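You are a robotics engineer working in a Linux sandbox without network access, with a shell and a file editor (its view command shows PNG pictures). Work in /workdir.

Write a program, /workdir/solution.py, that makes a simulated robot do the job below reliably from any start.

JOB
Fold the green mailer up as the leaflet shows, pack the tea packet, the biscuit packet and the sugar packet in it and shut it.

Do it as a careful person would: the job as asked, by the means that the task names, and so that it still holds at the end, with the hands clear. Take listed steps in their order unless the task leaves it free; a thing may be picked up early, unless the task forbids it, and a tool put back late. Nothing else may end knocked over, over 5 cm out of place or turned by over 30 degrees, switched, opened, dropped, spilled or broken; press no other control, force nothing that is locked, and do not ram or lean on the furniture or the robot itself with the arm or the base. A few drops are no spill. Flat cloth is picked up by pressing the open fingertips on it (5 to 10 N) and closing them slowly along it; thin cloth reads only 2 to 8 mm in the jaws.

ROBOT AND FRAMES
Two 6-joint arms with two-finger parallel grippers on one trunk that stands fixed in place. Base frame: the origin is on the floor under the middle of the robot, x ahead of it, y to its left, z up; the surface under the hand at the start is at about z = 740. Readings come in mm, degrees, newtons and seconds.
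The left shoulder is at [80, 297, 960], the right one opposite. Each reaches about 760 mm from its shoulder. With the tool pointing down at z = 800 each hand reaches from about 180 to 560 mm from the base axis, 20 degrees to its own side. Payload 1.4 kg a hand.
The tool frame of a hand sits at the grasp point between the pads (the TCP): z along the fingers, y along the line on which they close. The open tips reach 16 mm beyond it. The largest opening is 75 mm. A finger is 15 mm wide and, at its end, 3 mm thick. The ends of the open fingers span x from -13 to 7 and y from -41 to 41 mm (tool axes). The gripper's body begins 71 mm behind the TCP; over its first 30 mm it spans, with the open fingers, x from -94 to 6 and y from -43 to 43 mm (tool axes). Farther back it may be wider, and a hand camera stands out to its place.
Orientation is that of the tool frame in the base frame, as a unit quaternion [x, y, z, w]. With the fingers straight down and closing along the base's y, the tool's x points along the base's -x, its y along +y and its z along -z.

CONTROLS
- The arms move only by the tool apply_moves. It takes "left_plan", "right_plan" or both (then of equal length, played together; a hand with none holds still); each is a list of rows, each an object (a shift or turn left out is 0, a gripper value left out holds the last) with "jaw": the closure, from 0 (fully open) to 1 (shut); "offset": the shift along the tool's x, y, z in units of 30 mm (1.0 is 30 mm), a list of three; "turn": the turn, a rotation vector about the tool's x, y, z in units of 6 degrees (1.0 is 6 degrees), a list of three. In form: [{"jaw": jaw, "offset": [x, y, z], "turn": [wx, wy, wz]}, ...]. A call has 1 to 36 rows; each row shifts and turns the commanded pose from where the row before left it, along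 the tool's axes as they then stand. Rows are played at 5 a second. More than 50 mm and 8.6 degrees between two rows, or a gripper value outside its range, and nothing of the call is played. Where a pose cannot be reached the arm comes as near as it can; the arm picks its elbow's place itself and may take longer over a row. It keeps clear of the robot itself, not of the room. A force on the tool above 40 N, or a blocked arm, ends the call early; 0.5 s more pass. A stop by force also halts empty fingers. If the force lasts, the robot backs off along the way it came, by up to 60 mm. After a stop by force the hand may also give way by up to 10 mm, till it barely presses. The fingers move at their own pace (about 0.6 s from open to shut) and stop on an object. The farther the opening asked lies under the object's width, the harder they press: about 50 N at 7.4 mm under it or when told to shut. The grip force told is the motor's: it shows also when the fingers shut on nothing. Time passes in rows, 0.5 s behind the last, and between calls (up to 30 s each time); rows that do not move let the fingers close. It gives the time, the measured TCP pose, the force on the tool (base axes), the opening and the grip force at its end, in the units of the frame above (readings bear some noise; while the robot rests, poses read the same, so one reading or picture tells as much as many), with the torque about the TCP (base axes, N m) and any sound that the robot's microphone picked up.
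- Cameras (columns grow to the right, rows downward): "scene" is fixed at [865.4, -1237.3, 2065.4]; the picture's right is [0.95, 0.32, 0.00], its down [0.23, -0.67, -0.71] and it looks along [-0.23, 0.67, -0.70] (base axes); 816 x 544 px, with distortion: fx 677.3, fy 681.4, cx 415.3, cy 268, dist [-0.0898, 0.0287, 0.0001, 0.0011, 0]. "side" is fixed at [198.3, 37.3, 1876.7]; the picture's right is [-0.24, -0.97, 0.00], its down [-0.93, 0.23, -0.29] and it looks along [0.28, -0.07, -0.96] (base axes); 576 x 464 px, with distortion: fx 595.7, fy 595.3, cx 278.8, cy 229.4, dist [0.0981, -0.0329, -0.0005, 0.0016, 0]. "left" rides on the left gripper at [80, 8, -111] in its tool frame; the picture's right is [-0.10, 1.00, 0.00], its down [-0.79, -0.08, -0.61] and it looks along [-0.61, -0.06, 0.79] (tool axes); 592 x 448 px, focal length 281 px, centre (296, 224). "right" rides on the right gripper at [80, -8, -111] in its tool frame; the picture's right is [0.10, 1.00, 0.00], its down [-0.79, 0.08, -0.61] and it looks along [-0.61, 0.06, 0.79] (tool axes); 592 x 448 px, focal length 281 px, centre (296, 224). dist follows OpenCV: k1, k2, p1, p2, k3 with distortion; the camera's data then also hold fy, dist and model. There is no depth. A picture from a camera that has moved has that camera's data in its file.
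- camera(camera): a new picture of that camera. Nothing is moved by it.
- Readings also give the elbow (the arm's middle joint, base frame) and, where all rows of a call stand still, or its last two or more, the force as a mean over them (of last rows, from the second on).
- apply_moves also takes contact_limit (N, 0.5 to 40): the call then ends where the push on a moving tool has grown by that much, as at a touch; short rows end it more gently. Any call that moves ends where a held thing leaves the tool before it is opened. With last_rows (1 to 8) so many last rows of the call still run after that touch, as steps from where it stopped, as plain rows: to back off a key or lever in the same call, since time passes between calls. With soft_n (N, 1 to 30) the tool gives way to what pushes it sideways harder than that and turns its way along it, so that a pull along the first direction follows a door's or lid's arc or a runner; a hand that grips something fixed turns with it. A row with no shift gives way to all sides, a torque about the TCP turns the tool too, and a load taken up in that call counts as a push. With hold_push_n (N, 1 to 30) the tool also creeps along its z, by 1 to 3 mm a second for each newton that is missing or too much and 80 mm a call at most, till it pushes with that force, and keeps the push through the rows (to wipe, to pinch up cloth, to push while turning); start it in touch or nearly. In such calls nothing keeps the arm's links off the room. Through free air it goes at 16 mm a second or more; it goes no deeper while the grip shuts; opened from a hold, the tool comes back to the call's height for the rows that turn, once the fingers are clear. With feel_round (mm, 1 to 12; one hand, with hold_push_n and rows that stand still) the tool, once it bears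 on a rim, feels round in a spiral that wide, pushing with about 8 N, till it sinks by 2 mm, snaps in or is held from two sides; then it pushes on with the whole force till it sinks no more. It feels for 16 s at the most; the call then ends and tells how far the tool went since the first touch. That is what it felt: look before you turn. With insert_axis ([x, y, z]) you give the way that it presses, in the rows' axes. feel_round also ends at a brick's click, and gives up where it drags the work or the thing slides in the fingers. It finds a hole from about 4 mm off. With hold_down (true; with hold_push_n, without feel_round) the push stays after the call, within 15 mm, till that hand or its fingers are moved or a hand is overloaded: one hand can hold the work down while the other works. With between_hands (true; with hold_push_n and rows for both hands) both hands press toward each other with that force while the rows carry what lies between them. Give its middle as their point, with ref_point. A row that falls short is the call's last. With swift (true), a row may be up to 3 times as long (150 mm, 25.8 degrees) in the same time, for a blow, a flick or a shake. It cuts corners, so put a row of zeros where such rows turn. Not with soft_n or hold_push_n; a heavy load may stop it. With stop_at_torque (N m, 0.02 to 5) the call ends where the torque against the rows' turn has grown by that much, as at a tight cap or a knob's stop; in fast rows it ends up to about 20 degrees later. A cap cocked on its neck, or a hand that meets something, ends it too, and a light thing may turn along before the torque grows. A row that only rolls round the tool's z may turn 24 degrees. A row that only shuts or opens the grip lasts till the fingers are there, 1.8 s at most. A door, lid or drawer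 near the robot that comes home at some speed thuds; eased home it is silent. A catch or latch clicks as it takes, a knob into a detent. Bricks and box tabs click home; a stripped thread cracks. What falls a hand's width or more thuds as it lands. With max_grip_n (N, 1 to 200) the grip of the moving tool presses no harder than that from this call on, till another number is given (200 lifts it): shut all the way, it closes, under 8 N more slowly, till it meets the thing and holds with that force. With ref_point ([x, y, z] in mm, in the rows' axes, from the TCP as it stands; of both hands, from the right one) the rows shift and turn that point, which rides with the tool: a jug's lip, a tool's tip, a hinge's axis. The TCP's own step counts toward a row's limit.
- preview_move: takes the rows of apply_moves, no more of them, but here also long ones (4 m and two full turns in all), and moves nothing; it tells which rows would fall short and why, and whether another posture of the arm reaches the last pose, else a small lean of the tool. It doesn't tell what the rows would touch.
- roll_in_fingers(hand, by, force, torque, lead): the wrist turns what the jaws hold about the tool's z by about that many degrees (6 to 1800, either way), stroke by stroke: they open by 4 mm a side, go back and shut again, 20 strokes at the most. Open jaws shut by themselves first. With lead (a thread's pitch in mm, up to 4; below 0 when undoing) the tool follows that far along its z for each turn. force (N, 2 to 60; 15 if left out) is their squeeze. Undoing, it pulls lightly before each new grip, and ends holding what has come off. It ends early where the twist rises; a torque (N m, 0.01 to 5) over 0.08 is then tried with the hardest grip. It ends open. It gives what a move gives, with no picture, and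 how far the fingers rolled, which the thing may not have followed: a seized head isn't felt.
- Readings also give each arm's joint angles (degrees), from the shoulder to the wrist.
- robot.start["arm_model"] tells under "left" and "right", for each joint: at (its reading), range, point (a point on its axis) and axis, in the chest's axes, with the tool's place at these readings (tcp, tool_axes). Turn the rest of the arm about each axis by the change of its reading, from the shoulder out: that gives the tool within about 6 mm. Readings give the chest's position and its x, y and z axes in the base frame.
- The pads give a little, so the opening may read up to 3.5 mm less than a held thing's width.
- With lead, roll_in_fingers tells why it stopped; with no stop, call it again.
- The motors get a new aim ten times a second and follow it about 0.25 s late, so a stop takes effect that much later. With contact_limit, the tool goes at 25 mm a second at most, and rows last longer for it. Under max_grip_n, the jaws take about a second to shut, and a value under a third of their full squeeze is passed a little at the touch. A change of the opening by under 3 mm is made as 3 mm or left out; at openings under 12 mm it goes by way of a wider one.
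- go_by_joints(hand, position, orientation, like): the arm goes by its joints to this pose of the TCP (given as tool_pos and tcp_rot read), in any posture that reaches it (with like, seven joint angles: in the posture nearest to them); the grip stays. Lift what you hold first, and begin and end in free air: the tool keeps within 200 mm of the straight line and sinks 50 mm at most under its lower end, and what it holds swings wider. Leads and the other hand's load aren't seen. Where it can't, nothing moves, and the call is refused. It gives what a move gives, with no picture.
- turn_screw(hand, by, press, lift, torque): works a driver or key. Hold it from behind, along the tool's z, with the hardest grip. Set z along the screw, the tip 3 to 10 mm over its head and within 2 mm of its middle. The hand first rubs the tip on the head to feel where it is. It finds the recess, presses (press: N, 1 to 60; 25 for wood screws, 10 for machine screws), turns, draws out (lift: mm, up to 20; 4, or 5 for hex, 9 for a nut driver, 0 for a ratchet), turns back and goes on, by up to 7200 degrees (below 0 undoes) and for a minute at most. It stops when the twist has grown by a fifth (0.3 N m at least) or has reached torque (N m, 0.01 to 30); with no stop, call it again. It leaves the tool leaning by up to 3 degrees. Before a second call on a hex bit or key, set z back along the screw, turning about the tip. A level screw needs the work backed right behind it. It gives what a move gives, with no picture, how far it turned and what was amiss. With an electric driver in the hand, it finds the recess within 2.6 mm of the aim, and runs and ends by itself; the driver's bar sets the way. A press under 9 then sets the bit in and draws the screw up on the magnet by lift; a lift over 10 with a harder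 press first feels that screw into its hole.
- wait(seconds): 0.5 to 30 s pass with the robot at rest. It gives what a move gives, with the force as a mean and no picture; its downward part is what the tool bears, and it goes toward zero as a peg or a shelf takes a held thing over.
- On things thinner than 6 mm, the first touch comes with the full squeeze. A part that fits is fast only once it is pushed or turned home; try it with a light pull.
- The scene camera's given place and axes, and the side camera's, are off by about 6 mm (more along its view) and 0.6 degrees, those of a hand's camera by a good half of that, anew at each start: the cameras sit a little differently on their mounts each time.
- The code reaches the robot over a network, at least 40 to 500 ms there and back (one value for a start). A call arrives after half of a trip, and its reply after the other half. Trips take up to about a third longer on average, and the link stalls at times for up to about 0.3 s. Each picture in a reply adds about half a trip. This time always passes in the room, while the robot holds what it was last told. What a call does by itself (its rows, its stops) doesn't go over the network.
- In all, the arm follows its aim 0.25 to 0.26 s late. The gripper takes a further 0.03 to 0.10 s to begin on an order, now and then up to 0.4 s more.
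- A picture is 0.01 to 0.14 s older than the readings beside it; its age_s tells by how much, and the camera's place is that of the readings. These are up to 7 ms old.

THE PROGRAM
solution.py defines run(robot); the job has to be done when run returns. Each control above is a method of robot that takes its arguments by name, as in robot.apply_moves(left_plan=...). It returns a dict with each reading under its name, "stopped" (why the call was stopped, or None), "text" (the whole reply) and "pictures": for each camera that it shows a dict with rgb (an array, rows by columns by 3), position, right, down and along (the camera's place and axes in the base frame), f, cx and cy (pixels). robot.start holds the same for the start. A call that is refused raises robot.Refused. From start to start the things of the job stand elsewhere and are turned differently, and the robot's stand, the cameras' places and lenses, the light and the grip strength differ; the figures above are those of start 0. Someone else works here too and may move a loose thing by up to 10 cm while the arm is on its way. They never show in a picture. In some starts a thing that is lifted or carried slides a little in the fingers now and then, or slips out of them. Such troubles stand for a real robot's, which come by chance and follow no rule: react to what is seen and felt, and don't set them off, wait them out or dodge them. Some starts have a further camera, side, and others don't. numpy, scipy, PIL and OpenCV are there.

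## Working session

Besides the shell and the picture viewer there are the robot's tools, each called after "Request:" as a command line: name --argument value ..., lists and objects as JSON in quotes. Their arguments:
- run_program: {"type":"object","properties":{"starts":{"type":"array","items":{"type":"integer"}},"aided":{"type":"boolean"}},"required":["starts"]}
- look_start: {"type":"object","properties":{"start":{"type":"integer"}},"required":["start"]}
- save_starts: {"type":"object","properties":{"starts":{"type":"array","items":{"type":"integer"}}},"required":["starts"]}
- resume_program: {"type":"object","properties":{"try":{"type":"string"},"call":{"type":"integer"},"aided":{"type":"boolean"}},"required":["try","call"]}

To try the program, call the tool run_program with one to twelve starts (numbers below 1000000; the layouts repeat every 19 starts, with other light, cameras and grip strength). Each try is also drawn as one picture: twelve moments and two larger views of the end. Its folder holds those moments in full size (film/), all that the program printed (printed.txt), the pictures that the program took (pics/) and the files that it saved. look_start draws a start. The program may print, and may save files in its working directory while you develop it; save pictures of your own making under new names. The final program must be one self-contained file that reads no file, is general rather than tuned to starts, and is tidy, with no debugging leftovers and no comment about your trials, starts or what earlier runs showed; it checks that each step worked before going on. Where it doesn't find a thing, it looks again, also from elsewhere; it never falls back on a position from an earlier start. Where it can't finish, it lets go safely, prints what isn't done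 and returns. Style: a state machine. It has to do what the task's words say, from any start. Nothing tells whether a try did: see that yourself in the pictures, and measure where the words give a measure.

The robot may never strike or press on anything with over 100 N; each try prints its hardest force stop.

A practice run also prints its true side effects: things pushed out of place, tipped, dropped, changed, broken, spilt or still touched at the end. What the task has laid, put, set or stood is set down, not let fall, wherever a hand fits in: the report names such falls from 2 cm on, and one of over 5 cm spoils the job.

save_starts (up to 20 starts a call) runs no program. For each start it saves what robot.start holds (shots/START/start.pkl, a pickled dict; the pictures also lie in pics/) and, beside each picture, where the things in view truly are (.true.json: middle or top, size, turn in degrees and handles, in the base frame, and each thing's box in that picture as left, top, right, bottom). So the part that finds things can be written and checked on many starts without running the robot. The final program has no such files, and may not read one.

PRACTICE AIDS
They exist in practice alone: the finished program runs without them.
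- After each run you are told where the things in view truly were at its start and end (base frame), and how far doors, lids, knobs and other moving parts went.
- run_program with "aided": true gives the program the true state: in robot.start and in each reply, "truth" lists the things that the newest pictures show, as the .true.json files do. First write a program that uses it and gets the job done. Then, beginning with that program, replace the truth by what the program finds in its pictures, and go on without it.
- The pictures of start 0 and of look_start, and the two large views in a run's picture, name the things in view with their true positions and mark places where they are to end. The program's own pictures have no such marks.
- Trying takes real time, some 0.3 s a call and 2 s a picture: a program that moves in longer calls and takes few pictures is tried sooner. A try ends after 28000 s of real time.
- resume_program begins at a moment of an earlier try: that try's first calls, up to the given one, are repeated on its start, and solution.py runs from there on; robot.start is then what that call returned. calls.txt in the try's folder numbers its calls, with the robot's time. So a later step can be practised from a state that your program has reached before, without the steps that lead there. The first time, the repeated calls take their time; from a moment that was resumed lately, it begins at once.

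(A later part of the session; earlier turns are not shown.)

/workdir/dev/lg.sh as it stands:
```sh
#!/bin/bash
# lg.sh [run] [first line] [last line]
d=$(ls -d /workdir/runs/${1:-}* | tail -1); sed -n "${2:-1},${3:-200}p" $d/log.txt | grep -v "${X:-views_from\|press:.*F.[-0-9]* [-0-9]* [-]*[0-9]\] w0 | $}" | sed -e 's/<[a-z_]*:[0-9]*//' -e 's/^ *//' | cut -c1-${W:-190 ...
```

```bash
cd /workdir; cat src/c_motion.py
```

```text
# ---------------------------------------------------------------- moving the arms

class Halt(Exception):
    """A motion ended early, or a check within a step failed."""


class GiveUp(Exception):
    """The job cannot be finished."""


class Arm:
    """Turns true fingertip aims into commands, allowing for joint offsets, sag, softness and friction."""

    def __init__(self, hand, readings):
        self.hand = hand
        self.errors, self.lead = np.zeros(len(ARM_SPREAD)), np.zeros(6)
        self.read(readings)
        self.sent = Aim(*self.reported, self.w, NONE)
        self.goal = self.here()

    def read(self, readings):
        self.q = np.delete(np.array(readings[f'{self.hand}_joint angles'], float), 2)
        self.w = readings[f'{self.hand}_grip_width']
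        self.reported = (np.array(readings[f'{self.hand}_tool_pos'], float),
                         Rotation.from_quat(readings[f'{self.hand}_tcp_rot']).as_matrix())

    def here(self, force=NONE, contact=TIP):
        return Aim(*true_chain(self.hand, self.q, self.errors, force, contact)[:2], self.w, force, contact)

    def plan(self, aim):
        """The joint readings at which the fingertips are at the aim, and the torques that its force takes."""
        q = inverse(self.hand, aim.p - self.errors[BASE], aim.R)[0]
        chain = forward(self.hand, q)
        torque = moments(chain, chain.p + chain.R @ aim.contact, aim.force)
        return q - self.errors[JOINTS] + FLEX * (torque - arm_weight(chain)), torque

    def friction(self, q, torque, lead):
        weight = arm_weight(forward(self.hand, q))
        return lead * (STICK + RUB * np.abs(weight - torque)) + [0, 0.2 - 0.03 * weight[1], -0.1, 0, 0, 0]

    def commands(self, start, path):
        result = []
        last, load = self.plan(start)
        if not start.force.any():
            last = self.q
        for k, aim in enumerate(path):
            q, torque = self.plan(aim)
            change = q - last + 0.1 * GIVE * (torque - load)
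            moves = np.abs(change) > 0.08
            self.lead = np.where(moves, np.sign(change), self.lead)
            rows = [q + GIVE * torque + DRAG * (q - last)]
            if k == 0:
                rows.insert(0, np.where(moves, last, q) + GIVE * load)
            if k == len(path) - 1:
                rows.append(q + GIVE * torque)
            extra = self.friction(q, torque, self.lead)
            result += [Aim(*forward(self.hand, np.clip(row + extra, LOWEST + 0.5, HIGHEST - 0.5))[:2], aim.w, aim.force)
                       for row in rows]
            last, load = np.where(moves, q, last), np.where(moves, torque, load)
        return result

    def nudge(self):
        """A command that takes up what is left between the fingertips and their goal."""
        missing = self.plan(self.goal)[0] - self.q
        command = inverse(self.hand, self.sent.p, self.sent.R)[0]
        moves = np.abs(missing) > 0.12
        turns = moves & (np.sign(missing) != self.lead)
        full = np.abs(self.friction(self.q, 0, np.sign(missing)))
        reverse = self.q + missing + np.sign(missing) * np.clip(np.abs(command - self.q), 0.6 * full, full)
        self.lead = np.where(moves, np.sign(missing), self.lead)
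        chain = forward(self.hand, np.where(turns, reverse, command + moves * missing))
        return self.sent._replace(p=chain.p, R=chain.R)


def between(a, b, step, turn):
    """Aims from a (left out) to b, at most step mm, turn degrees and 6 N apart."""
    count = int(np.ceil(max(norm(fingertip(b) - fingertip(a)) / step, norm(turn_between(a.R, b.R)) / turn,
                            norm(b.force - a.force) / 6, 1)))
    return [blend(a, b, (k + 1) / count) for k in range(count)]


def row(a, b):
    return {'offset': (a.R.T @ (b.p - a.p) / 30).tolist(), 'turn': (turn_between(a.R, b.R) / 6).tolist(),
            'jaw': float(np.clip(1 - b.w / 75, 0, 1))}


class Body:
    """Both arms."""

    def __init__(self, robot):
        self.robot = robot
        self.arm = {hand: Arm(hand, robot.start) for hand in HANDS}
        self.clicks = 0

    def take(self, reply):
        self.clicks += reply['text'].count('click')
        for arm in self.arm.values():
            arm.read(reply)
        return reply

    def goal(self, hand):
        return self.arm[hand].goal

    def wait(self, seconds):
        self.take(self.robot.wait(seconds=seconds))

    def go(self, hand, way, **settings):
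        self.move({hand: way}, **settings)

    def move(self, ways, step=25, turn=6, hold=0, again=2, **options):
        """Takes each hand through its aims. After a stop by force it tries to go on; else it raises Halt."""
        paths, commands = {}, {}
        for hand, way in ways.items():
            arm = self.arm[hand]
            aims = [arm.goal] + ([way] if isinstance(way, Aim) else way)
            paths[hand] = [aim for a, b in zip(aims, aims[1:]) for aim in between(a, b, step, turn)]
            commands[hand] = arm.commands(arm.goal, paths[hand])
            arm.goal = aims[-1]
        why = self.play(commands, hold, options)
        if not why:
            return
        held = {hand: self.goal(hand) for hand in HANDS if hand not in ways}
        self.regain(HANDS)
        if not again or not ('passed its limit' in why or 'left the tool' in why):
            raise Halt(why)
        if held:
            self.move(held, again=0)
        rest = {hand: path[np.argmin([norm(aim.p - self.goal(hand).p) for aim in path]):] for hand, path in paths.items()}
        self.move(rest, step, turn, hold, again - 1, **options)

    def play(self, commands, hold=0, options=None):
        """Sends commanded poses as rows. Gives the reason if they were cut short."""
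        poses = {hand: [self.arm[hand].sent] for hand in commands}
        for k in range(max(map(len, commands.values())) + hold):
            pairs = {hand: (poses[hand][-1], aims[min(k, len(aims) - 1)]) for hand, aims in commands.items()}
            count = int(np.ceil(max(max(norm(b.p - a.p) / 48, norm(turn_between(a.R, b.R)) / 8.4, 1)
                                    for a, b in pairs.values())))
            for hand, (a, b) in pairs.items():
                poses[hand] += [blend(a, b, (i + 1) / count) for i in range(count)]
        for first in range(0, max(map(len, poses.values())) - 1, 36):
            part = {hand: aims[first:first + 37] for hand, aims in poses.items()}
            plans = {f'{hand}_plan': list(map(row, aims, aims[1:])) for hand, aims in part.items()}
            reply = self.take(self.robot.apply_moves(**plans, **(options or {})))
            for hand, aims in part.items():
                self.arm[hand].sent = aims[-1]
            if reply['stopped'] or 'hand out of reach' in reply['text']:
                return reply['stopped'] or 'a pose was out of reach'
        return None

    def regain(self, hands):
        """After a stop the commanded pose is unknown: sets it anew to where each hand stands."""
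        for hand in hands:
            arm = self.arm[hand]
            p, axes = arm.reported
            try:
                self.take(self.robot.go_by_joints(hand=hand, position=(p + 4 * UP).tolist(),
                                                  orientation=Rotation.from_matrix(axes).as_quat().tolist()))
                p = p + 4 * UP
            except self.robot.Refused:
                pass
            arm.sent = Aim(p, axes, arm.sent.w, NONE)
            arm.goal, arm.lead = arm.here()._replace(w=arm.sent.w), np.zeros(6)

    def miss(self, hand):
        """From the fingertips' goal to where they are."""
        arm = self.arm[hand]
        return fingertip(arm.here(*arm.goal[3:])) - fingertip(arm.goal)

    def settle(self, hand, within=2.0, most=20):
        for _ in range(3):
            if not within < norm(self.miss(hand)) < most:
                break
            if self.play({hand: [self.arm[hand].nudge()]}):
                self.regain(HANDS)
                raise Halt('a hand met something')

    def grip(self, hand, opening, **limit):
        """Sets the opening, waits for the fingers, and gives the opening that they reached."""
        self.go(hand, self.goal(hand)._replace(w=opening), **limit)
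        for _ in range(4):
            before = self.arm[hand].w
            self.wait(0.5)
            if abs(self.arm[hand].w - before) < 0.5:
                break
        return self.arm[hand].w

    def rise(self, hand, height):
        """Takes the force off and lifts the fingertips straight up to this height over the table."""
        goal = self.goal(hand)
        self.go(hand, [raised(goal, 0), raised(goal, max(0, TABLE + height - fingertip(goal)[2]))], step=30)

    def sweep(self, hand, ways, step=12, share=0.8):
        """Pushes along ways while the other hand, which holds the mailer, pushes against that."""
        other = OTHER[hand]
        hold = self.goal(other)
        for way in ways:
            count = max(1, int(sum(np.ceil(norm(b.p - a.p) / step) for a, b in zip([self.goal(hand)] + way, way))))
            forces = np.linspace(self.goal(other).force, hold.force * UP - share * way[-1].force * [1, 1, 0], count + 1)
            self.move({hand: way, other: [hold._replace(force=force) for force in forces[1:]]}, step=step)


# ---------------------------------------------------------------- finding a way through free air

# Balls (x, y, z, radius) in the tool frame that cover a finger of the shut hand, and the hand's body and camera.
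FINGER_BALLS = np.array([(1, 1, 12, 5), (-6, 3, -4, 10), (-14, 6, -22, 16), (-10, 10, -45, 17), (-42, 10, -47, 17),
                         (-76, 10, -54, 17)], float)
BODY_BALLS = np.array([(x, y, -80, 27) for x in (-72, -44, -16) for y in (-23, 23)] +
                      [(-44, 0, -125, 31), (-44, 0, -165, 31), (86, 0, -120, 33), (35, 0, -132, 18)], float)
BERTH = 22


def from_trunk(points):
    beyond = points[:, ::2] - [153, 870]
    return norm(beyond.clip(0)) + beyond.max(1).clip(None, 0)


def balls(hand, aim):
    """The centres and radii of balls that cover the hand and forearm, and the degrees left to a joint's limit."""
    q, margin = inverse(hand, aim.p, aim.R)
    chain = forward(hand, q)
    elbow, bend, centre = chain.pivots[2:5]
    finger = FINGER_BALLS + [0, aim.w / 2, 0, 0]
    held = np.vstack([finger, finger * [1, -1, 1, 1], BODY_BALLS])
    arm = np.vstack([np.linspace(elbow, bend, 6)[2:], centre + np.outer((0, 35, 70), SIDE[hand] * chain.axes[4])])
    return np.vstack([aim.p + held[:, :3] @ aim.R.T, arm]), np.r_[held[:, 3], 30, 30, 30, 45, 36, 36, 36], margin


def drawn_back(aim, distance):
    return aim._replace(p=aim.p - distance * aim.R[:, 2], force=NONE)


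def route(hand, start, goal, shape, others):
    """Aims that lead from start to goal round the mailer, the trunk and the other hand's places."""
    rivals = [balls(OTHER[hand], aim)[:2] for aim in others]

    def length(a, b):
        return norm(b.p - a.p)

    def cost(a, b):
        total = length(a, b)
        for aim in between(a, b, 14, 10) if a is not b else ():
            centres, radii, margin = balls(hand, aim)
            gaps = [shape.distance(centres), centres[:, 2] - TABLE - 8, from_trunk(centres) + 8]
            gaps += [(norm(centres[:, None] - places) - sizes).min(1) - 15 for places, sizes in rivals]
            total += ((BERTH - np.r_[(gaps - radii).min(1), 3 * margin]).clip(0) ** 3).sum() / BERTH
        return total

    def stops(aim):
        shifts = [(0, 0, 60), (0, 0, 120), (-60, 0, 60), (-90, 0, 130), (0, 100, 10), (-40, 100, 70), (0, 160, 90)]
        return ([aim, drawn_back(aim, 70), raised(drawn_back(aim, 110), 40)] +
                [aim._replace(p=aim.p + np.array(shift) * [1, SIDE[hand], 1]) for shift in shifts])

    halfway = forward(hand, (inverse(hand, start.p, start.R)[0] + inverse(hand, goal.p, goal.R)[0]) / 2)
    halfway = [raised(Aim(halfway.p, halfway.R, goal.w, NONE), height) for height in (0, 50)]
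    exits = [(cost(start, a), a) for a in stops(start) + halfway]
    entries = [(cost(b, goal), b) for b in stops(goal) + halfway]
    best, way = np.inf, None
    for ends, a, b in sorted(((out + back, a, b) for out, a in exits for back, b in entries),
                             key=lambda option: option[0] + length(*option[1:])):
        if ends + length(a, b) >= best:
            break
        total = ends + cost(a, b)
        if total < best:
            best, way = total, [a] * (a is not start) + [b] * (b is not goal and b is not a) + [goal]
    return way


# ---------------------------------------------------------------- looking

LOOKS = (((190, 320, 200), (30, -40, -60)), ((170, 340, 230), (25, -50, -50)), ((250, 340, 250), (10, -90, 0)))
REST = (330, 290, 190), (15, 0, -60)
SURVEY = (((350, 230, 280), (25, -90, 0), 75), ((350, 210, 240), (15, -45, -50), 75), ((150, 260, 290), (30, -90, -50), 75),
          ((330, 430, 230), (25, -90, 0), 75))
CALIBRATION = (((210, 280, 200), (60, -20, -140)), ((160, 400, 90), (50, -90, -40)), ((70, 450, 120), (15, -40, -50)),
               ((140, 440, 120), (15, 10, 10)), ((170, 290, 120), (40, -40, 40)), ((240, 490, 150), (55, -30, 40)),
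               ((60, 400, 90), (60, 10, 0)))


def either(name, low, high):
    """The angles that a crease may have, as choices for the tracker."""
    return [{name: angle} for angle in range(low, high + 1, 4)]


class Job(Body):
    """The arms together with what is known of the things on the table."""

    def __init__(self, robot):
        super().__init__(robot)
        self.tracker = Tracker()
        self.packets = {}
        self.packed, self.locked = [], []
        self.expected, self.choices = {}, None
        self.tries = {}

    @property
    def box(self):
        return on_table(*self.tracker.box.origin[:2], self.tracker.box.yaw)

    def angle(self, name):
        return self.tracker.angles[name]

    def attempt(self, what, limit):
        self.tries[what] = self.tries.get(what, 0) + 1
        if self.tries[what] > limit:
            raise GiveUp(f'could not {what}')

    def expect(self, angles=None, *choices):
        """Notes what the coming step should do to the creases, and what else it may do; a look follows the step."""
        self.expected, self.choices = angles or {}, choices

    def fly(self, goals, **settings):
        """Takes the force off, and each empty hand through free air to its goal."""
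        shape, ways = Shape(self.tracker.box or ROOM, self.tracker.angles), {}
        for hand, goal in goals.items():
            start, other = raised(self.goal(hand), 0), self.goal(OTHER[hand])
            ways[hand] = ([start] * bool(self.goal(hand).force.any()) +
                          route(hand, start, goal, shape, [goals.get(OTHER[hand], other)]))
        self.move(ways, step=40, turn=8, max_grip_n=200, **settings)

    def make_room(self, hand):
        """Takes the other hand out of this hand's way."""
        self.fly({OTHER[hand]: ROOM.aim(OTHER[hand], *REST)})

    def view(self, camera):
        picture = self.robot.camera(camera=camera)['pictures'][camera]
        return self.tracker.place(View(picture, camera, self.arm[camera].w) if camera in HANDS else View(picture))

    def views_from(self, pose, hands=HANDS):
        self.fly({hand: ROOM.aim(hand, *pose) for hand in hands}, hold=2)
        return [self.view(hand) for hand in hands]

    def calibrate(self, views):
        confirmed = self.tracker.calibrate(views)
        for arm, errors in zip(self.arm.values(), self.tracker.errors):
            arm.errors = errors
            arm.goal = arm.here()._replace(w=arm.goal.w)
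        return confirmed

    def look(self):
        """Finds the mailer and its creases anew with both hand cameras, near where it was or else anywhere."""
        def fits():
            for pose in LOOKS:
                views = self.views_from(pose)
                for anywhere in (False, True):
                    fit = deepcopy(self.tracker)
                    if not anywhere or fit.find(views):
                        fit.follow(views, self.choices)
                        yield fit

        self.tracker.angles.update(self.expected)
        best = None
        for fit in fits():
            if not best or fit.confirmed > best.confirmed:
                best = fit
            if best.confirmed > 0.72:
                break
        if best.confirmed < 0.5:
            raise GiveUp('the mailer is not in a shape that can be recognised')
        self.tracker, self.choices = best, None
```

```bash
cd /workdir; for s in 41 21 47 39; do echo == $s; n=$(grep -n "STATE wings" runs/093_start$s/log.txt | head -1 | cut -d: -f1); m=$(grep -n "bend_wing" runs/093_start$s/log.txt | head -1 | cut -d: -f1); W=200 dev/lg.sh 093_start$s $n $((m+22)); done
```

```text
== 41
STATE wings call 515 t 1118 clock 21:10:18
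LOOK 0.2s 518 conf 0.89 box (405.0, 6.0, 741.0, -87.0, 0) err [-4. -3.] -0.5 | fron?=90 back?=91 lid?=-6 Loute=90 Lrim=90 Linne=90 LFear=90 LBear=90 Route=90 Rrim=91 Rinne=88 RFear=90 RBear?=90 Rwing=
519 bend_wing:1640  r at[202 70 167] e[2 0 -3] F[-1 -4 -1] w0.0 g40 | 
520 take_wall:1439  l at[41 -60 122] e[1 -1 -4] F[2 -2 0] w31.9 g0 | 
523 take_wall:1441  l at[39 -61 49] e[-1 -2 -3] F[-1 1 2] w31.9 g0 | 
524 grip:871  l at[41 -59 50] e[1 0 -2] F[-2 2 -1] w2.3 g54 | 
526 bend_wing:1643  l at[37 -59 50] e[-3 1 -1] F[-2 1 16] w2.3 g54 | 
527 bend_wing:1644  r at[138 85 128] e[4 3 -2] F[2 4 -1] w0.0 g40 | 
531 bend_wing:1646  r at[128 32 126] e[-4 -4 -4] F[3 5 0] w0.0 g40 l at[39 -58 49] e[-1 1 -3] F[4 -3 13] w2.3 g54 | Rwing=34 box(407,7,742,-87,0) biscuit(412,15,768,2,0)
532 bend_wing:1646  r at[118 19 126] e[-3 -5 -6] F[3 5 -1] w0.0 g40 l at[38 -59 49] e[-2 1 -2] F[3 -4 14] w2.3 g54 | Rwing=50
533 bend_wing:1646  r at[106 14 134] e[-3 -4 -2] F[3 4 -2] w0.0 g40 l at[37 -58 50] e[-3 1 -2] F[4 -3 14] w2.3 g54 | Rwing=65
534 bend_wing:1646  r at[76 51 143] e[-9 -1 4] F[1 -3 1] w68.0 g0 l at[36 -59 50] e[-4 0 -1] F[3 -1 14] w2.3 g54 | Rwing=32 tea(408,14,752,-178,0) sugar(411,8,784,6,0)
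535 bend_wing:1646  r at[52 58 141] e[0 2 0] F[2 4 0] w48.0 g0 l at[36 -60 50] e[-4 0 -1] F[2 1 16] w2.3 g54 | 
536 bend_wing:1647  r at[47 57 139] e[7 1 1] F[4 -4 1] w33.3 g53 | lid=-5 Rwing=37
537 wait 3 w2.3,33.1 | lid=-4 biscuit(414,16,768,3,0)
538 bend_wing:1649  r at[142 58 137] e[3 1 -1] F[-1 -4 0] w67.2 g0 | Rwing=32
539 let_go:1448  l at[39 -59 50] e[-1 0 -1] F[1 0 -3] w2.3 g54 | 
540 grip:871  l at[39 -59 51] e[-1 1 0] F[0 1 -2] w32.2 g0 | 
542 let_go:1451  l at[75 -58 95] e[1 1 0] F[0 0 -2] w32.2 g0 | 
STATE wings call 542 t 1173 clock 21:12:22
LOOK 0.6s 545 conf 0.88 box (408.0, 7.0, 741.0, -86.0, 0) err [-4.  -1.3] 0.1 | fron?=90 back?=90 Loute=90 Lrim=90 Linne=90 LFear=90 LBear=90 Route=90 Rrim=91 Rinne=88 RFear=90 RBear?=90 Rwing=32
546 bend_wing:1640  r at[201 70 167] e[1 0 -3] F[-2 -4 -2] w0.0 g40 | 
547 take_wall:1439  l at[41 -59 126] e[1 0 0] F[2 -3 0] w32.8 g0 | lid=-6
548 take_wall:1441  l at[40 -61 49] e[0 -1 -3] F[0 0 1] w32.8 g0 | 
== 21
STATE wings call 467 t 905 clock 21:04:00
LOOK 0.2s 470 conf 0.87 box (430.0, 1.0, 741.0, -89.0, 0) err [ 0.9 -2.9] -0.0 | fron?=90 back?=90 lid?=-9 Loute=90 Lrim=90 Linne=90 LFear=90 LBear=90 Route=90 Rrim=91 Rinne=89 RFear=90 RBear?=90 Rwin
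471 make_room:1014  l at[333 -138 188] e[-2 -2 -2] F[-2 -3 -1] w0.0 g42 | 
472 take_wall:1439  r at[33 -62 121] e[-2 -3 -2] F[4 -4 -1] w43.7 g0 | 
474 take_wall:1441  r at[37 -60 44] e[2 -1 -4] F[-1 0 1] w43.7 g0 | 
475 grip:871  r at[37 -62 45] e[2 -2 -4] F[-2 2 -1] w28.9 g0 | 
479 slide_box:1460  r at[24 -78 48] e[2 2 -1] F[-3 4 -1] w2.7 g19 | box(415,10,741,-90,0) tea(420,14,751,179,0) biscuit(419,13,768,178,0) sugar(420,10,784,1,0)
480 let_go:1448  r at[36 -58 48] e[1 1 -1] F[-1 3 -1] w2.7 g19 | 
481 grip:871  r at[34 -59 47] e[-1 0 -1] F[-2 2 0] w29.6 g0 | 
483 let_go:1451  r at[35 -57 100] e[0 2 5] F[1 -1 -1] w29.6 g0 | 
STATE wings call 483 t 932 clock 21:04:39
LOOK 0.4s 486 conf 0.88 box (415.0, 11.0, 741.0, -90.0, 0) err [ 0.5 -3.3] -0.6 | fron?=90 back?=90 lid?=-9 Loute=90 Lrim=90 Linne=90 LFear=90 LBear=90 Route=90 Rrim=90 Rinne=89 RFear=90 RBear?=90 Rwi
487 bend_wing:1640  r at[202 68 167] e[2 -2 -3] F[-1 -4 0] w0.0 g40 | 
488 take_wall:1439  l at[42 -59 124] e[2 1 -3] F[3 -3 -1] w33.1 g0 | 
490 take_wall:1441  l at[41 -59 48] e[1 0 -4] F[1 1 2] w33.1 g0 | 
491 grip:871  l at[41 -60 49] e[1 -1 -3] F[-1 3 0] w2.3 g59 | sugar(422,9,784,0,0)
493 bend_wing:1643  l at[40 -58 50] e[0 1 -2] F[1 1 17] w2.3 g59 | 
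494 bend_wing:1644  r at[136 89 124] e[2 3 -4] F[1 3 -2] w0.0 g40 | box(417,11,742,-90,0)
498 bend_wing:1646  r at[127 35 127] e[-4 -3 -4] F[2 4 0] w0.0 g41 l at[41 -58 49] e[1 1 -3] F[4 -4 15] w2.3 g59 | Rwing=32
499 bend_wing:1646  r at[117 22 128] e[-4 -5 -5] F[2 5 -1] w0.0 g40 l at[40 -59 49] e[0 0 -2] F[4 -4 14] w2.3 g59 | Rwing=50
500 bend_wing:1646  r at[105 18 135] e[-4 -3 -3] F[3 6 0] w0.0 g40 l at[40 -59 49] e[0 0 -2] F[4 -2 14] w2.3 g59 | Rwing=64
501 bend_wing:1646  r at[74 53 142] e[-10 -3 1] F[2 -3 0] w68.0 g0 l at[39 -59 49] e[-1 0 -2] F[3 0 16] w2.3 g59 | Rwing=32 biscuit(421,14,768,179,0)
502 bend_wing:1646  r at[48 63 142] e[-3 4 0] F[0 -1 1] w48.3 g0 l at[39 -58 50] e[-1 1 -2] F[2 1 17] w2.3 g59 | 
503 bend_wing:1647  r at[43 61 140] e[3 1 1] F[2 -4 1] w33.4 g58 | lid=-6 Rwing=36 box(419,12,742,-89,0) tea(423,15,752,-179,0) sugar(424,11,784,2,0)
504 wait 3 w2.3,33.1 | lid=-4 biscuit(423,15,768,-180,0)
505 bend_wing:1649  r at[141 59 137] e[1 -1 -3] F[0 -4 1] w69.2 g0 | back=91 Rwing=32
506 let_go:1448  l at[40 -59 49] e[0 0 -3] F[1 1 -3] w2.3 g59 | 
507 grip:871  l at[40 -59 50] e[0 0 -1] F[1 0 -2] w32.3 g0 | 
509 let_go:1451  l at[74 -59 95] e[0 0 0] F[-1 -1 -2] w32.3 g0 | 
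STATE wings call 509 t 981 clock 21:06:29
LOOK 0.6s 512 conf 0.87 box (419.0, 12.0, 741.0, -89.0, 0) err [ 1.4 -1.6] 0.4 | fron?=90 back?=91 lid?=-4 Loute=90 Lrim=89 Linne=90 LFear=90 LBear=90 Route=90 Rrim=90 Rinne=89 RFear=90 RBear?=90 Rwin
513 bend_wing:1640  r at[199 66 166] e[-1 -4 -4] F[-2 -5 -2] w0.0 g45 | lid=-7
514 take_wall:1439  l at[41 -59 123] e[1 0 -4] F[1 -3 0] w31.9 g0 | 
516 take_wall:1441  l at[40 -60 47] e[0 -1 -4] F[0 2 2] w31.9 g0 | 
== 47
STATE wings call 491 t 956 clock 21:04:47
LOOK 0.2s 494 conf 0.87 box (417.0, 3.0, 741.0, -89.0, 0) err [0.1 0.2] -0.4 | fron?=90 back?=91 lid?=-7 Loute=90 Lrim=90 Linne=89 LFear=90 LBear=90 Route=90 Rrim=90 Rinne=89 RFear=90 RBear?=90 Rwing=
495 bend_wing:1640  r at[202 70 168] e[2 0 -2] F[-1 -3 0] w0.0 g41 | 
496 take_wall:1439  l at[41 -59 124] e[1 0 -3] F[1 -2 0] w32.0 g0 | 
497 take_wall:1441  l at[41 -60 49] e[1 -1 -2] F[0 1 2] w32.0 g0 | 
498 grip:871  l at[42 -59 50] e[2 0 -2] F[0 0 -4] w2.4 g55 | box(418,2,742,-89,0) tea(422,7,752,-1,0)
500 bend_wing:1643  l at[40 -58 52] e[0 1 0] F[0 0 18] w2.4 g55 | 
501 bend_wing:1644  r at[138 84 124] e[4 1 -5] F[1 2 -2] w0.0 g42 | 
505 bend_wing:1646  r at[130 32 127] e[-2 -4 -3] F[1 6 0] w0.0 g41 l at[41 -58 50] e[1 1 -1] F[4 -4 15] w2.4 g55 | Rwing=32
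506 bend_wing:1646  r at[119 19 127] e[-3 -5 -5] F[2 5 -1] w0.0 g41 l at[40 -59 51] e[0 1 0] F[3 -2 15] w2.4 g55 | Rwing=49
507 bend_wing:1646  r at[106 17 133] e[-3 -1 -3] F[3 5 -1] w0.0 g41 l at[40 -59 51] e[0 0 -1] F[4 -1 16] w2.4 g54 | Rwing=62
508 bend_wing:1646  r at[77 51 142] e[-8 -2 2] F[0 -4 0] w68.0 g0 l at[39 -59 51] e[-1 0 0] F[4 -1 14] w2.4 g54 | Rwing=32 biscuit(423,12,768,179,0) sugar(423,1,784,5,0)
509 bend_wing:1646  r at[50 61 141] e[-2 5 0] F[0 0 2] w48.0 g0 l at[39 -58 52] e[-1 1 0] F[1 2 17] w2.4 g55 | Rwing=30
510 bend_wing:1647  r at[47 56 136] e[7 -1 -3] F[4 -4 0] w32.7 g49 | lid=-0 box(421,5,742,-87,1) tea(425,9,752,2,1) biscuit(425,14,769,-179,0) sugar(425,3,785,6,0)
511 wait 3 w2.4,32.6 | Rwing=29
512 bend_wing:1649  r at[141 59 138] e[1 2 -1] F[-2 -4 0] w68.9 g0 | Rwing=32
513 let_go:1448  l at[40 -60 49] e[0 -1 -2] F[1 -1 -3] w2.4 g55 | 
514 grip:871  l at[40 -58 52] e[0 1 1] F[0 0 -2] w32.5 g0 | 
516 let_go:1451  l at[74 -59 100] e[0 1 5] F[-1 -1 -2] w32.5 g0 | 
STATE wings call 516 t 1003 clock 21:06:29
LOOK 0.6s 519 conf 0.88 box (421.0, 4.0, 741.0, -87.0, 0) err [-0.6  1.9] -0.6 | fron?=90 back?=91 Loute=90 Lrim=90 Linne=89 LFear=90 LBear=90 Route=90 Rrim=90 Rinne=89 RFear=90 RBear?=90 Rwing=32
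520 bend_wing:1640  r at[200 70 167] e[0 0 -3] F[-2 -5 -1] w0.0 g42 | lid=-4
521 take_wall:1439  l at[40 -60 126] e[0 -1 0] F[2 -3 -1] w32.0 g0 | 
522 take_wall:1441  l at[41 -59 49] e[1 0 -2] F[-1 0 2] w32.0 g0 | 
== 39
STATE wings call 525 t 1120 clock 21:11:43
LOOK 0.2s 528 conf 0.86 box (422.0, 4.0, 741.0, -91.0, 0) err [-4.8 -1.8] 0.2 | fron?=90 back?=90 lid?=-8 Loute=90 Lrim=91 Linne=89 LFear=90 LBear=90 Route=90 Rrim=90 Rinne=89 RFear=90 RBear?=90 Rwing
529 bend_wing:1640  r at[200 67 167] e[0 -3 -3] F[-1 -5 -1] w0.0 g42 | 
530 take_wall:1439  l at[41 -61 124] e[1 -2 -2] F[2 -4 0] w32.8 g0 | 
532 take_wall:1441  l at[41 -59 50] e[1 0 -2] F[-1 0 1] w32.8 g0 | 
533 grip:871  l at[41 -59 51] e[1 0 -1] F[0 0 -1] w2.2 g54 | 
535 bend_wing:1643  l at[39 -57 51] e[-1 2 0] F[0 1 15] w2.2 g53 | 
536 bend_wing:1644  r at[137 87 125] e[3 4 -4] F[2 5 0] w0.0 g42 | 
540 bend_wing:1646  r at[129 33 126] e[-2 -3 -4] F[2 5 0] w0.0 g42 l at[41 -57 50] e[1 2 -1] F[3 -5 14] w2.2 g54 | Rwing=30
541 bend_wing:1646  r at[120 21 127] e[-1 -4 -6] F[2 5 0] w0.0 g41 l at[40 -57 51] e[0 2 -1] F[2 -5 15] w2.2 g54 | Rwing=46
542 bend_wing:1646  r at[108 17 133] e[-1 -2 -4] F[2 4 -1] w0.0 g42 l at[39 -58 51] e[-1 1 -1] F[2 -3 12] w2.2 g54 | Rwing=59
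543 bend_wing:1646  r at[82 55 139] e[-2 1 -1] F[2 -2 1] w67.8 g0 l at[38 -59 50] e[-2 0 -1] F[1 1 16] w2.2 g54 | lid=-6 Rwing=89
544 bend_wing:1646  r at[54 60 139] e[2 2 -2] F[2 0 1] w47.9 g1 l at[38 -58 51] e[-2 1 -1] F[1 1 18] w2.2 g54 | lid=-10 Rwing=128 tea(422,9,751,-4,0)
545 bend_wing:1647  r at[45 59 137] e[5 1 -1] F[2 -4 1] w14.8 g1 | lid=-4 Rwing=164 box(423,5,742,-90,0)
546 wait 3 w2.2,15.1 | 
547 bend_wing:1649  r at[142 57 137] e[2 -1 -2] F[-1 -4 0] w69.2 g0 | Rwing=95
548 let_go:1448  l at[40 -59 51] e[0 0 -1] F[0 -1 -2] w2.2 g54 | 
549 grip:871  l at[40 -59 52] e[0 0 0] F[1 0 -2] w32.2 g0 | 
551 let_go:1451  l at[76 -61 94] e[2 -2 -1] F[-1 -1 -1] w32.2 g0 | 
STATE wings call 551 t 1175 clock 21:13:57
LOOK 0.6s 554 conf 0.86 box (423.0, 5.0, 741.0, -90.0, 0) err [-4.1 -0.1] -0.2 | fron?=90 back?=90 lid?=-4(-5) Loute=90 Lrim=91 Linne=89 LFear=90 LBear=90 Route=90 Rrim=90 Rinne=89 RFear=90 RBear?=90 
555 bend_wing:1640  l at[201 66 167] e[1 -4 -3] F[0 -4 -1] w0.0 g42 | lid=-8
556 take_wall:1439  r at[42 -60 124] e[2 -1 -2] F[1 -3 -1] w32.8 g0 | 
558 take_wall:1441  r at[41 -62 49] e[1 -3 -3] F[-1 1 2] w32.8 g0 | 
```

```bash
cd /workdir; cat src/a_base.py
```

```text
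"""Folds the green mailer from its flat blank, packs the three packets in it and shuts it.

Units are mm, degrees and newtons. The mailer's own frame has its origin under the middle of the floor,
X to the right, Y toward the lid and Z up. Motions are written for the right hand and mirrored for the left.
"""
from collections import namedtuple
from contextlib import suppress
from copy import deepcopy

import cv2
import numpy as np
from scipy.linalg import block_diag
from scipy.optimize import least_squares
from scipy.spatial.transform import Rotation

L, R = HANDS = ('left', 'right')
OTHER = {L: R, R: L}
SIDE = {L: 1, R: -1}
TABLE = 740.0
NONE = np.zeros(3)
UP = np.array([0, 0, 1.0])


# ---------------------------------------------------------------- geometry

def cs(degrees):
    return np.cos(np.radians(degrees))


def sn(degrees):
    return np.sin(np.radians(degrees))


def norm(v):
    return np.linalg.norm(v, axis=-1)


def wrap(degrees, period=360):
    return (degrees + period / 2) % period - period / 2


def turned(vector):
    """The rotation matrix of a rotation vector in degrees."""
    return cv2.Rodrigues(np.radians(np.asarray(vector, float)))[0]


def turn_between(a, b):
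    """The rotation vector, in a's axes and in degrees, that turns a into b."""
    return np.degrees(Rotation.from_matrix(a.T @ b).as_rotvec())


def rx(degrees):
    return turned([degrees, 0, 0])


def ry(degrees):
    return turned([0, degrees, 0])


def rz(degrees):
    return turned([0, 0, degrees])


# ---------------------------------------------------------------- kinematics of an arm

UPPER_ARM, FOREARM, FOREARM_BEND, WRIST = 264.0, 252.3, 13.75, 73.9
WRIST_TO_TCP = np.array([44.0, 0, 166.4])
LOWEST = np.array([-148, -88, 2, -88, 2, -118.0])
HIGHEST = np.array([173, 118, 175, 88, 178, 118.0])
TIP = np.array([0.5, 0, 15.0])
GIVE = np.degrees(1 / np.array([80, 80, 80, 20, 17, 10.0]))  # degrees per N m, in the joints' servos
FLEX = np.array([0.04, 0.04, 0.11, 0.42, 0.2, 0.8])          # degrees per N m, behind the encoders
STICK = np.array([0.38, 0.35, 0.3, 0.6, 0.65, 0.6])          # degrees by which friction holds a joint back
RUB = np.array([0.115, 0.115, 0.115, 0.4, 0.8, 0.8])         # the same per N m of load
DRAG = np.array([0, 0, 0, 0.6, 0.1, 0.3])                    # share of a row by which a moving joint trails
JOINTS, BASE, LENS_SHIFT, LENS_TURN = slice(0, 6), slice(6, 9), slice(9, 12), slice(12, 15)  # an arm's errors
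ARM_SPREAD = np.array([0.7, 1, 0.7, 2.2, 1.5, 2.2, 12, 12, 6, 4, 4, 4, 0.5, 0.5, 0.5])

Chain = namedtuple('Chain', 'p R pivots axes')


def shoulder(hand):
    return np.array([60.0, 300.0 * SIDE[hand], 960.0])


def forward(hand, q):
    """The TCP's pose, and a point on each joint's axis with that axis."""
    side = SIDE[hand]
    base = rz(-side * q[0])
    upper, fore, wrist = (base @ ry(a) for a in np.cumsum(q[1:4]))
    first = shoulder(hand) + base @ [20, 0, 0]
    elbow = first + upper @ [0, 0, UPPER_ARM]
    bend = elbow + fore @ [-FOREARM * sn(FOREARM_BEND), 0, FOREARM * cs(FOREARM_BEND)]
    centre = bend + wrist @ [0, 0, WRIST]
    axes = wrist @ rx(-side * (q[4] - 90)) @ rz(-side * q[5])
    return Chain(centre + axes @ WRIST_TO_TCP, axes, np.array([shoulder(hand), first, elbow, bend, centre, centre]),
                 np.array([-side * UP, base[:, 1], base[:, 1], base[:, 1], -side * wrist[:, 0], -side * axes[:, 2]]))


def inverse(hand, p, axes):
    """The joint angles for a TCP pose, and the degrees left to the nearest limit (below 0: out of reach)."""
    side = SIDE[hand]
    centre = p - axes @ WRIST_TO_TCP - shoulder(hand)
    bearing = np.degrees(np.arctan2(centre[1], centre[0]))
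    local = rz(-bearing) @ axes
    pitch = np.degrees(np.arctan2(local[0, 2], local[2, 2])) % 360
    swing = -np.degrees(np.arcsin(np.clip(local[1, 2], -1, 1)))
    rest = (ry(pitch) @ rx(swing)).T @ local
    out, high = np.hypot(*centre[:2]) - 20 - WRIST * sn(pitch), centre[2] - WRIST * cs(pitch)
    stretch = (out ** 2 + high ** 2 - UPPER_ARM ** 2 - FOREARM ** 2) / (2 * UPPER_ARM * FOREARM)
    elbow = np.degrees(np.arccos(np.clip(stretch, -1, 1)))
    lift = np.degrees(np.arctan2(out, high) - np.arctan2(FOREARM * sn(elbow), UPPER_ARM + FOREARM * cs(elbow)))
    q = np.array([-side * bearing, lift, elbow + FOREARM_BEND, pitch - lift - elbow - FOREARM_BEND,
                  90 - side * swing, -side * np.degrees(np.arctan2(rest[1, 0], rest[0, 0]))])
    return q, min((q - LOWEST).min(), (HIGHEST - q).min(), elbow - 15 - 100 * max(0, stretch - 1))


def moments(chain, point, force):
    """The torque (N m) about each joint of a force at a point."""
    return (np.cross(point - chain.pivots, force) * chain.axes).sum(-1) / 1000


def arm_weight(chain):
    """The torque (N m) of the links' weight about each joint."""
    pivots = chain.pivots
    centres = np.array([pivots[1:3].mean(0), pivots[2:4].mean(0), pivots[3], pivots[4], chain.p + chain.R @ [-30, 0, -110]])
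    borne = np.array([1.2, 0.8, 0.5, 0.4, 1.0])[:, None] * (np.arange(6) <= np.array([1, 2, 2, 3, 5])[:, None])
    return (borne * moments(chain, centres[:, None], -9.8 * UP)).sum(0)


def true_chain(hand, q, errors, force=NONE, contact=TIP):
    """The arm as it truly stands at these readings, given its errors and the force that the hand exerts."""
    chain = forward(hand, q)
    load = arm_weight(chain) - moments(chain, chain.p + chain.R @ contact, force)
    chain = forward(hand, q + errors[JOINTS] + FLEX * load)
    return chain._replace(p=chain.p + errors[BASE], pivots=chain.pivots + errors[BASE])


# ---------------------------------------------------------------- aims

# TCP pose, opening, the force that the hand is to exert, and the point in the tool frame at which that acts.
Aim = namedtuple('Aim', 'p R w force contact', defaults=[TIP])


def tool(tilt, azimuth, roll):
    """Tool axes: fingers down, rolled, leant toward -X by tilt, and that lean swung about Z."""
    return rz(azimuth) @ ry(tilt) @ rz(roll) @ np.diag([1.0, -1, -1])


def axes_of(attitude):
    return tool(*attitude) if np.ndim(attitude) == 1 else attitude


def fingertip(aim):
    return aim.p + aim.R @ TIP


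def blend(a, b, share):
    axes = a.R @ turned(turn_between(a.R, b.R) * share)
    tip = fingertip(a) + (fingertip(b) - fingertip(a)) * share
    return Aim(tip - axes @ TIP, axes, *(x + (y - x) * share for x, y in zip(a[2:], b[2:])))


def raised(aim, height):
    return aim._replace(p=aim.p + height * UP, force=NONE)


def clearance(attitude, opening=0, finger=0, toward=-UP):
    """How far the fingers' ends stand out in a direction beyond the point that is aimed."""
    across = (0, 2 * finger) if finger and opening > 5 else (-opening / 2 - 2, opening / 2 + 2)
    return max(axes_of(attitude) @ ([x, y, 16] - TIP) @ toward for x in (-4.5, 6.5) for y in across)


class Frame:
    """A place in the room. Its aims are mirrored in X for the left hand."""

    def __init__(self, origin, axes):
        self.origin, self.axes = np.array(origin, float), axes

    @property
    def yaw(self):
        return np.degrees(np.arctan2(self.axes[1, 0], self.axes[0, 0]))

    def to_room(self, xyz):
        return self.origin + np.asarray(xyz, float) @ self.axes.T

    def from_room(self, point):
        return (point - self.origin) @ self.axes

    def aim(self, hand, xyz, attitude, opening=0, force=NONE, finger=0):
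        """Puts the point between the fingertips, or with finger (1 or -1) the tip of one finger, at xyz."""
        flip = -SIDE[hand]
        mirror = self.axes @ np.diag([flip, 1.0, 1])
        axes = mirror @ axes_of(attitude) @ np.diag([1.0, flip, 1])
        point = TIP + [0, flip * finger * opening / 2, 0]
        return Aim(self.origin + mirror @ xyz - axes @ point, axes, opening, mirror @ force)

    def tip_of(self, hand, aim, finger=0):
        flip = -SIDE[hand]
        return self.from_room(aim.p + aim.R @ (TIP + [0, flip * finger * aim.w / 2, 0])) * [flip, 1, 1]


def on_table(x, y, yaw):
    return Frame([x, y, TABLE], rz(yaw))


ROOM = on_table(0, 0, -90)


# ---------------------------------------------------------------- the mailer and the packets

CARD = 3.0
Panel = namedtuple('Panel', 'parent pivot axis outline')


def cut_blank():
    """The panels as they lie in the flat blank, each with the crease that joins it to its parent."""
    def whole(half):
        return np.array(half + [(-x, y) for x, y in half[::-1]], float)

    panels = {
        'floor': Panel(None, None, None, whole([(93.3, -59), (93.3, 59)])),
        'front': Panel('floor', (0, -59), (-1, 0), whole([(90, -131), (90, -59)])),
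        'back': Panel('floor', (0, 59), (1, 0), whole([(90, 59), (90, 132)])),
        'lid': Panel('back', (0, 132), (1, 0), whole([(82, 132), (82, 246.5)])),
        'tuck': Panel('lid', (0, 246.5), (1, 0),
                      whole([(77, 246.5), (77, 294), (75.5, 301.5), (71, 308), (64.5, 312.5), (57, 314)]))}
    sides = (
        ('outer', 'floor', [(93.3, -60), (166.5, -60), (166.5, 60), (93.3, 60)]),
        ('rim', 'outer', [(166.5, -56), (173, -56), (173, 56), (166.5, 56)]),
        ('inner', 'rim', [(173, -56), (245, -53.5), (245, 53.5), (173, 56)]),
        ('front ear', 'front', [(90, -129), (119.5, -128), (144, -114.5), (144, -68), (139, -63), (90, -62.5)]),
        ('back ear', 'back', [(90, 62.5), (139, 63), (144, 68), (144, 114.5), (119.5, 128), (90, 129)]),
        ('wing', 'lid', [(82, 135), (92, 137), (101, 140.5), (112, 146.5), (122, 154), (131, 163.5), (146, 183),
                         (146, 217.5), (82, 240)]))
    for hand in HANDS:
        flip = -SIDE[hand]
        for name, parent, outline in sides:
            panels[f'{hand} {name}'] = Panel(parent if parent in panels else f'{hand} {parent}',
                                             (flip * outline[0][0], 0), (0, -flip),
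                                             np.array(outline, float)[::flip] * [flip, 1])
    return panels


PANELS = cut_blank()
CREASES = list(PANELS)[1:]
PACKETS = {'tea': (92, 54, 17), 'biscuit': (88, 48, 16), 'sugar': (72, 38, 16)}


def fold(angles, box=Frame(NONE, np.eye(3))):
    """For each panel, the frame that takes its points from the flat blank to where these crease angles put them."""
    frames = {'floor': box}
    for name in CREASES:
        panel, angle = PANELS[name], angles.get(name, 0)
        frames[name] = parent = frames[panel.parent]
        if angle:
            turn, pivot = turned(angle * np.array([*panel.axis, 0])), np.array([*panel.pivot, CARD / 2])
            frames[name] = Frame(parent.to_room(pivot - turn @ pivot), parent.axes @ turn)
    return frames
```

```bash
cd /workdir; n=$(grep -n "STATE wings" runs/093_start29/log.txt | tail -1 | cut -d: -f1); W=220 dev/lg.sh 093_start29 $n $((n+90))
```

```text
STATE wings call 623 t 1192 clock 21:13:33
LOOK 0.6s 626 conf 0.88 box (419.0, 6.0, 741.0, -90.0, 0) err [-1.2  0.4] 0.3 | fron?=90 back?=90 Loute=90 Lrim=90 Linne=90 LFear=90 LBear=90 Lwing=92 Route=90 Rrim=90 Rinne=89 RFear=90 RBear?=90 Rwing=95
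STATE tuck call 626 t 1196 clock 21:13:41
627 make_room:1014  l at[323 -129 190] e[-2 -3 0] F[-2 -2 -1] w0.0 g38 | 
628 bend_tuck:1665  r at[100 69 232] e[3 1 -4] F[0 -4 -2] w50.0 g0 | 
630 bend_tuck:1667  r at[51 68 220] e[1 1 -7] F[1 -2 0] w50.0 g0 | 
631 bend_tuck:1668  r at[51 58 226] e[1 1 -1] F[0 5 2] w20.1 g0 | 
632 grip:871  r at[51 58 225] e[1 1 -2] F[0 4 1] w2.0 g50 | tuck=5 lid=-0 box(421,5,741,-90,0) biscuit(425,11,768,-1,0) sugar(425,5,784,-176,0)
634 bend_tuck:1671  r at[53 40 197] e[3 1 6] F[1 -2 6] w2.0 g50 | tuck=89 lid=3 box(422,6,747,-90,5) tea(433,13,756,-1,5) biscuit(428,12,773,-1,5) sugar(430,6,789,-176,5)
635 wait 20 w0.0,2.0 | 
636 bend_tuck:1675  r at[52 35 214] e[2 2 1] F[-1 0 0] w2.0 g50 | tuck=53 lid=1 box(424,8,741,-90,0) tea(433,15,751,-1,0) biscuit(428,14,768,-2,0) sugar(428,8,784,-176,0)
637 grip:871  r at[53 32 207] e[3 -1 -6] F[-1 0 -1] w30.1 g0 | 
639 bend_tuck:1677  r at[104 10 226] e[2 1 -5] F[-1 2 0] w30.1 g0 | 
STATE tuck call 639 t 1242 clock 21:15:06
LOOK 0.5s 642 conf 0.86 box (424.0, 8.0, 741.0, -90.0, 0) err [-2.4  0.7] -0.1 | fron?=90 back?=90 tuck=53 Loute=90 Lrim=90 Linne=90 LFear=90 LBear?=90 Lwing=92 Route=90 Rrim=90 Rinne=89 RFear=90 RBear?=90 Rwing=95
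STATE lid call 642 t 1248 clock 21:15:13
643 make_room:1014  l at[321 -135 190] e[0 -3 0] F[-1 -3 -2] w0.0 g38 | 
644 shut_lid:1701  r at[122 71 239] e[2 1 -4] F[0 -4 -2] w72.1 g0 | 
645 shut_lid:1702  r at[7 73 240] e[-3 3 -2] F[1 -4 -1] w72.1 g0 | 
648 shut_lid:1704  r at[10 61 225] e[0 3 -1] F[-1 6 2] w72.1 g0 | tuck=56 lid=2
649 shut_lid:1705  r at[11 30 203] e[1 0 -4] F[-2 4 2] w72.1 g0 | back=91 tuck=72 lid=11
650 shut_lid:1706  r at[10 17 177] e[0 -6 -6] F[2 -4 1] w66.0 g0 | tuck=93
651 shut_lid:1707  r at[11 17 169] e[1 -6 -6] F[3 -5 2] w58.1 g0 | tuck=102
652 shut_lid:1708  r at[12 20 154] e[2 -4 -8] F[0 -4 2] w47.9 g1 | tuck=122 box(421,8,741,-90,0) tea(430,14,751,-2,0) biscuit(424,14,768,-2,0) sugar(424,8,784,-176,0)
653 shut_lid:1710  r at[10 7 142] e[0 5 -8] F[-2 4 2] w49.5 g2 | tuck=130 lid=19 tea(428,14,751,-2,0)
654 shut_lid:1710  r at[10 -7 130] e[0 9 -1] F[-2 3 1] w49.5 g1 | tuck=134 lid=29 box(417,7,741,-91,0) tea(426,13,751,-3,0) biscuit(420,13,768,-3,0) sugar(421,7,784,-177,0)
655 shut_lid:1710  r at[9 -22 114] e[-1 7 6] F[1 -1 6] w49.5 g1 | lid=43 box(414,9,741,-91,0) tea(422,15,751,-3,0) biscuit(417,14,768,-3,0) sugar(417,8,784,-177,0)
656 shut_lid:1710  r at[8 -23 105] e[-2 11 11] F[0 1 4] w49.6 g3 | tuck=135 lid=48
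657 shut_lid:1711  r at[6 -16 120] e[-4 30 21] F[3 -1 5] w59.8 g5 | tuck=123 lid=29 box(411,10,741,-91,0) tea(420,17,751,-3,0) biscuit(415,16,768,-3,0) sugar(415,10,784,-177,0)
658 shut_lid:1712  r at[-2 -9 107] e[-12 50 35] F[5 -1 16] w71.2 g8 | tuck=110 lid=51 box(413,12,754,-92,12) tea(424,18,762,-4,12) biscuit(422,18,779,-3,12) sugar(426,12,795,-178,12)
659 wait 30 w0.0,71.4 | back=90 box(413,14,754,-92,12) tea(425,21,762,-3,12) biscuit(424,20,779,-3,12) sugar(428,14,794,-177,12)
! 660 stopped in row 7 (right hand): the held thing left the tool; the commanded pose is now the measured one
663 rise:882  l at[322 -132 189] e[1 0 -1] F[1 3 1] w0.0 g38 | tuck=103 lid=19 box(362,-1,741,-90,0) tea(372,5,751,-2,0) biscuit(369,5,768,-2,0) sugar(370,-1,784,-176,0)
664 rise:882  r at[15 -61 142] e[5 -3 -8] F[1 1 -3] w70.0 g2 | sugar(368,0,784,-177,0)
664 rise:882  r at[15 -61 142] e[5 -3 -8] F[1 1 -3] w70.0 g2 | 
STATE lid call 664 t 1317 clock 21:17:16
LOOK 3.7s 673 conf 0.86 box (277.0, -219.0, 848.0, 179.0, 28) err [144.6 227.7] 90.9 | fron=90 back=90 lid=-5(+95) tuck=112(-24) Loute?=90 Lrim=89 Linne?=90 LFear?=90 LBear?=90 Lwing=92 Route=90 Rrim=90 Rinne=90 RFear?=9
Traceback (most recent call last):
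File "/workdir/dev/har.py", line 103, in run
state=advance(job,state); steps-=1
File "/workdir/dev/prog.py", line 1955, in advance
job.look()
~~~~~~~~^^
File "/workdir/dev/har.py", line 74, in look
try: return super().look(*a,**k)
~~~~~~~~~~~~^^^^^^^^
File "/workdir/dev/prog.py", line 1044, in look
for fit in fits():
~~~~^^
File "/workdir/dev/prog.py", line 1039, in fits
fit.follow(views, self.choices)
~~~~~~~~~~^^^^^^^^^^^^^^^^^^^^^
File "/workdir/dev/prog.py", line 613, in follow
self.refine(views, (14, 10, 7, 5, 4), loose)
~~~~~~~~~~~^^^^^^^^^^^^^^^^^^^^^^^^^^^^^^^^^
File "/workdir/dev/prog.py", line 562, in refine
offset, strength = match(view, edges, reach)
~~~~~^^^^^^^^^^^^^^^^^^^^
File "/workdir/dev/prog.py", line 441, in match
excess, total = view.sample(view.excess, pixels), view.sample(view.total, pixels)
~~~~~~~~~~~^^^^^^^^^^^^^^^^^^^^^
File "/workdir/dev/prog.py", line 338, in sample
pixels = pixels.astype(np.float32).reshape(len(pixels), -1, 2)
ValueError: cannot reshape array of size 0 into shape (0,newaxis,2)
END 673 t 1329 21:17:50 {'find the flat mailer': 1, 'put the biscuit packet aside': 1, 'put the sugar packet aside': 2, 'put the tea packet aside': 1, 'move the blank into place': 2, 'measure the arms against the blank':
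```

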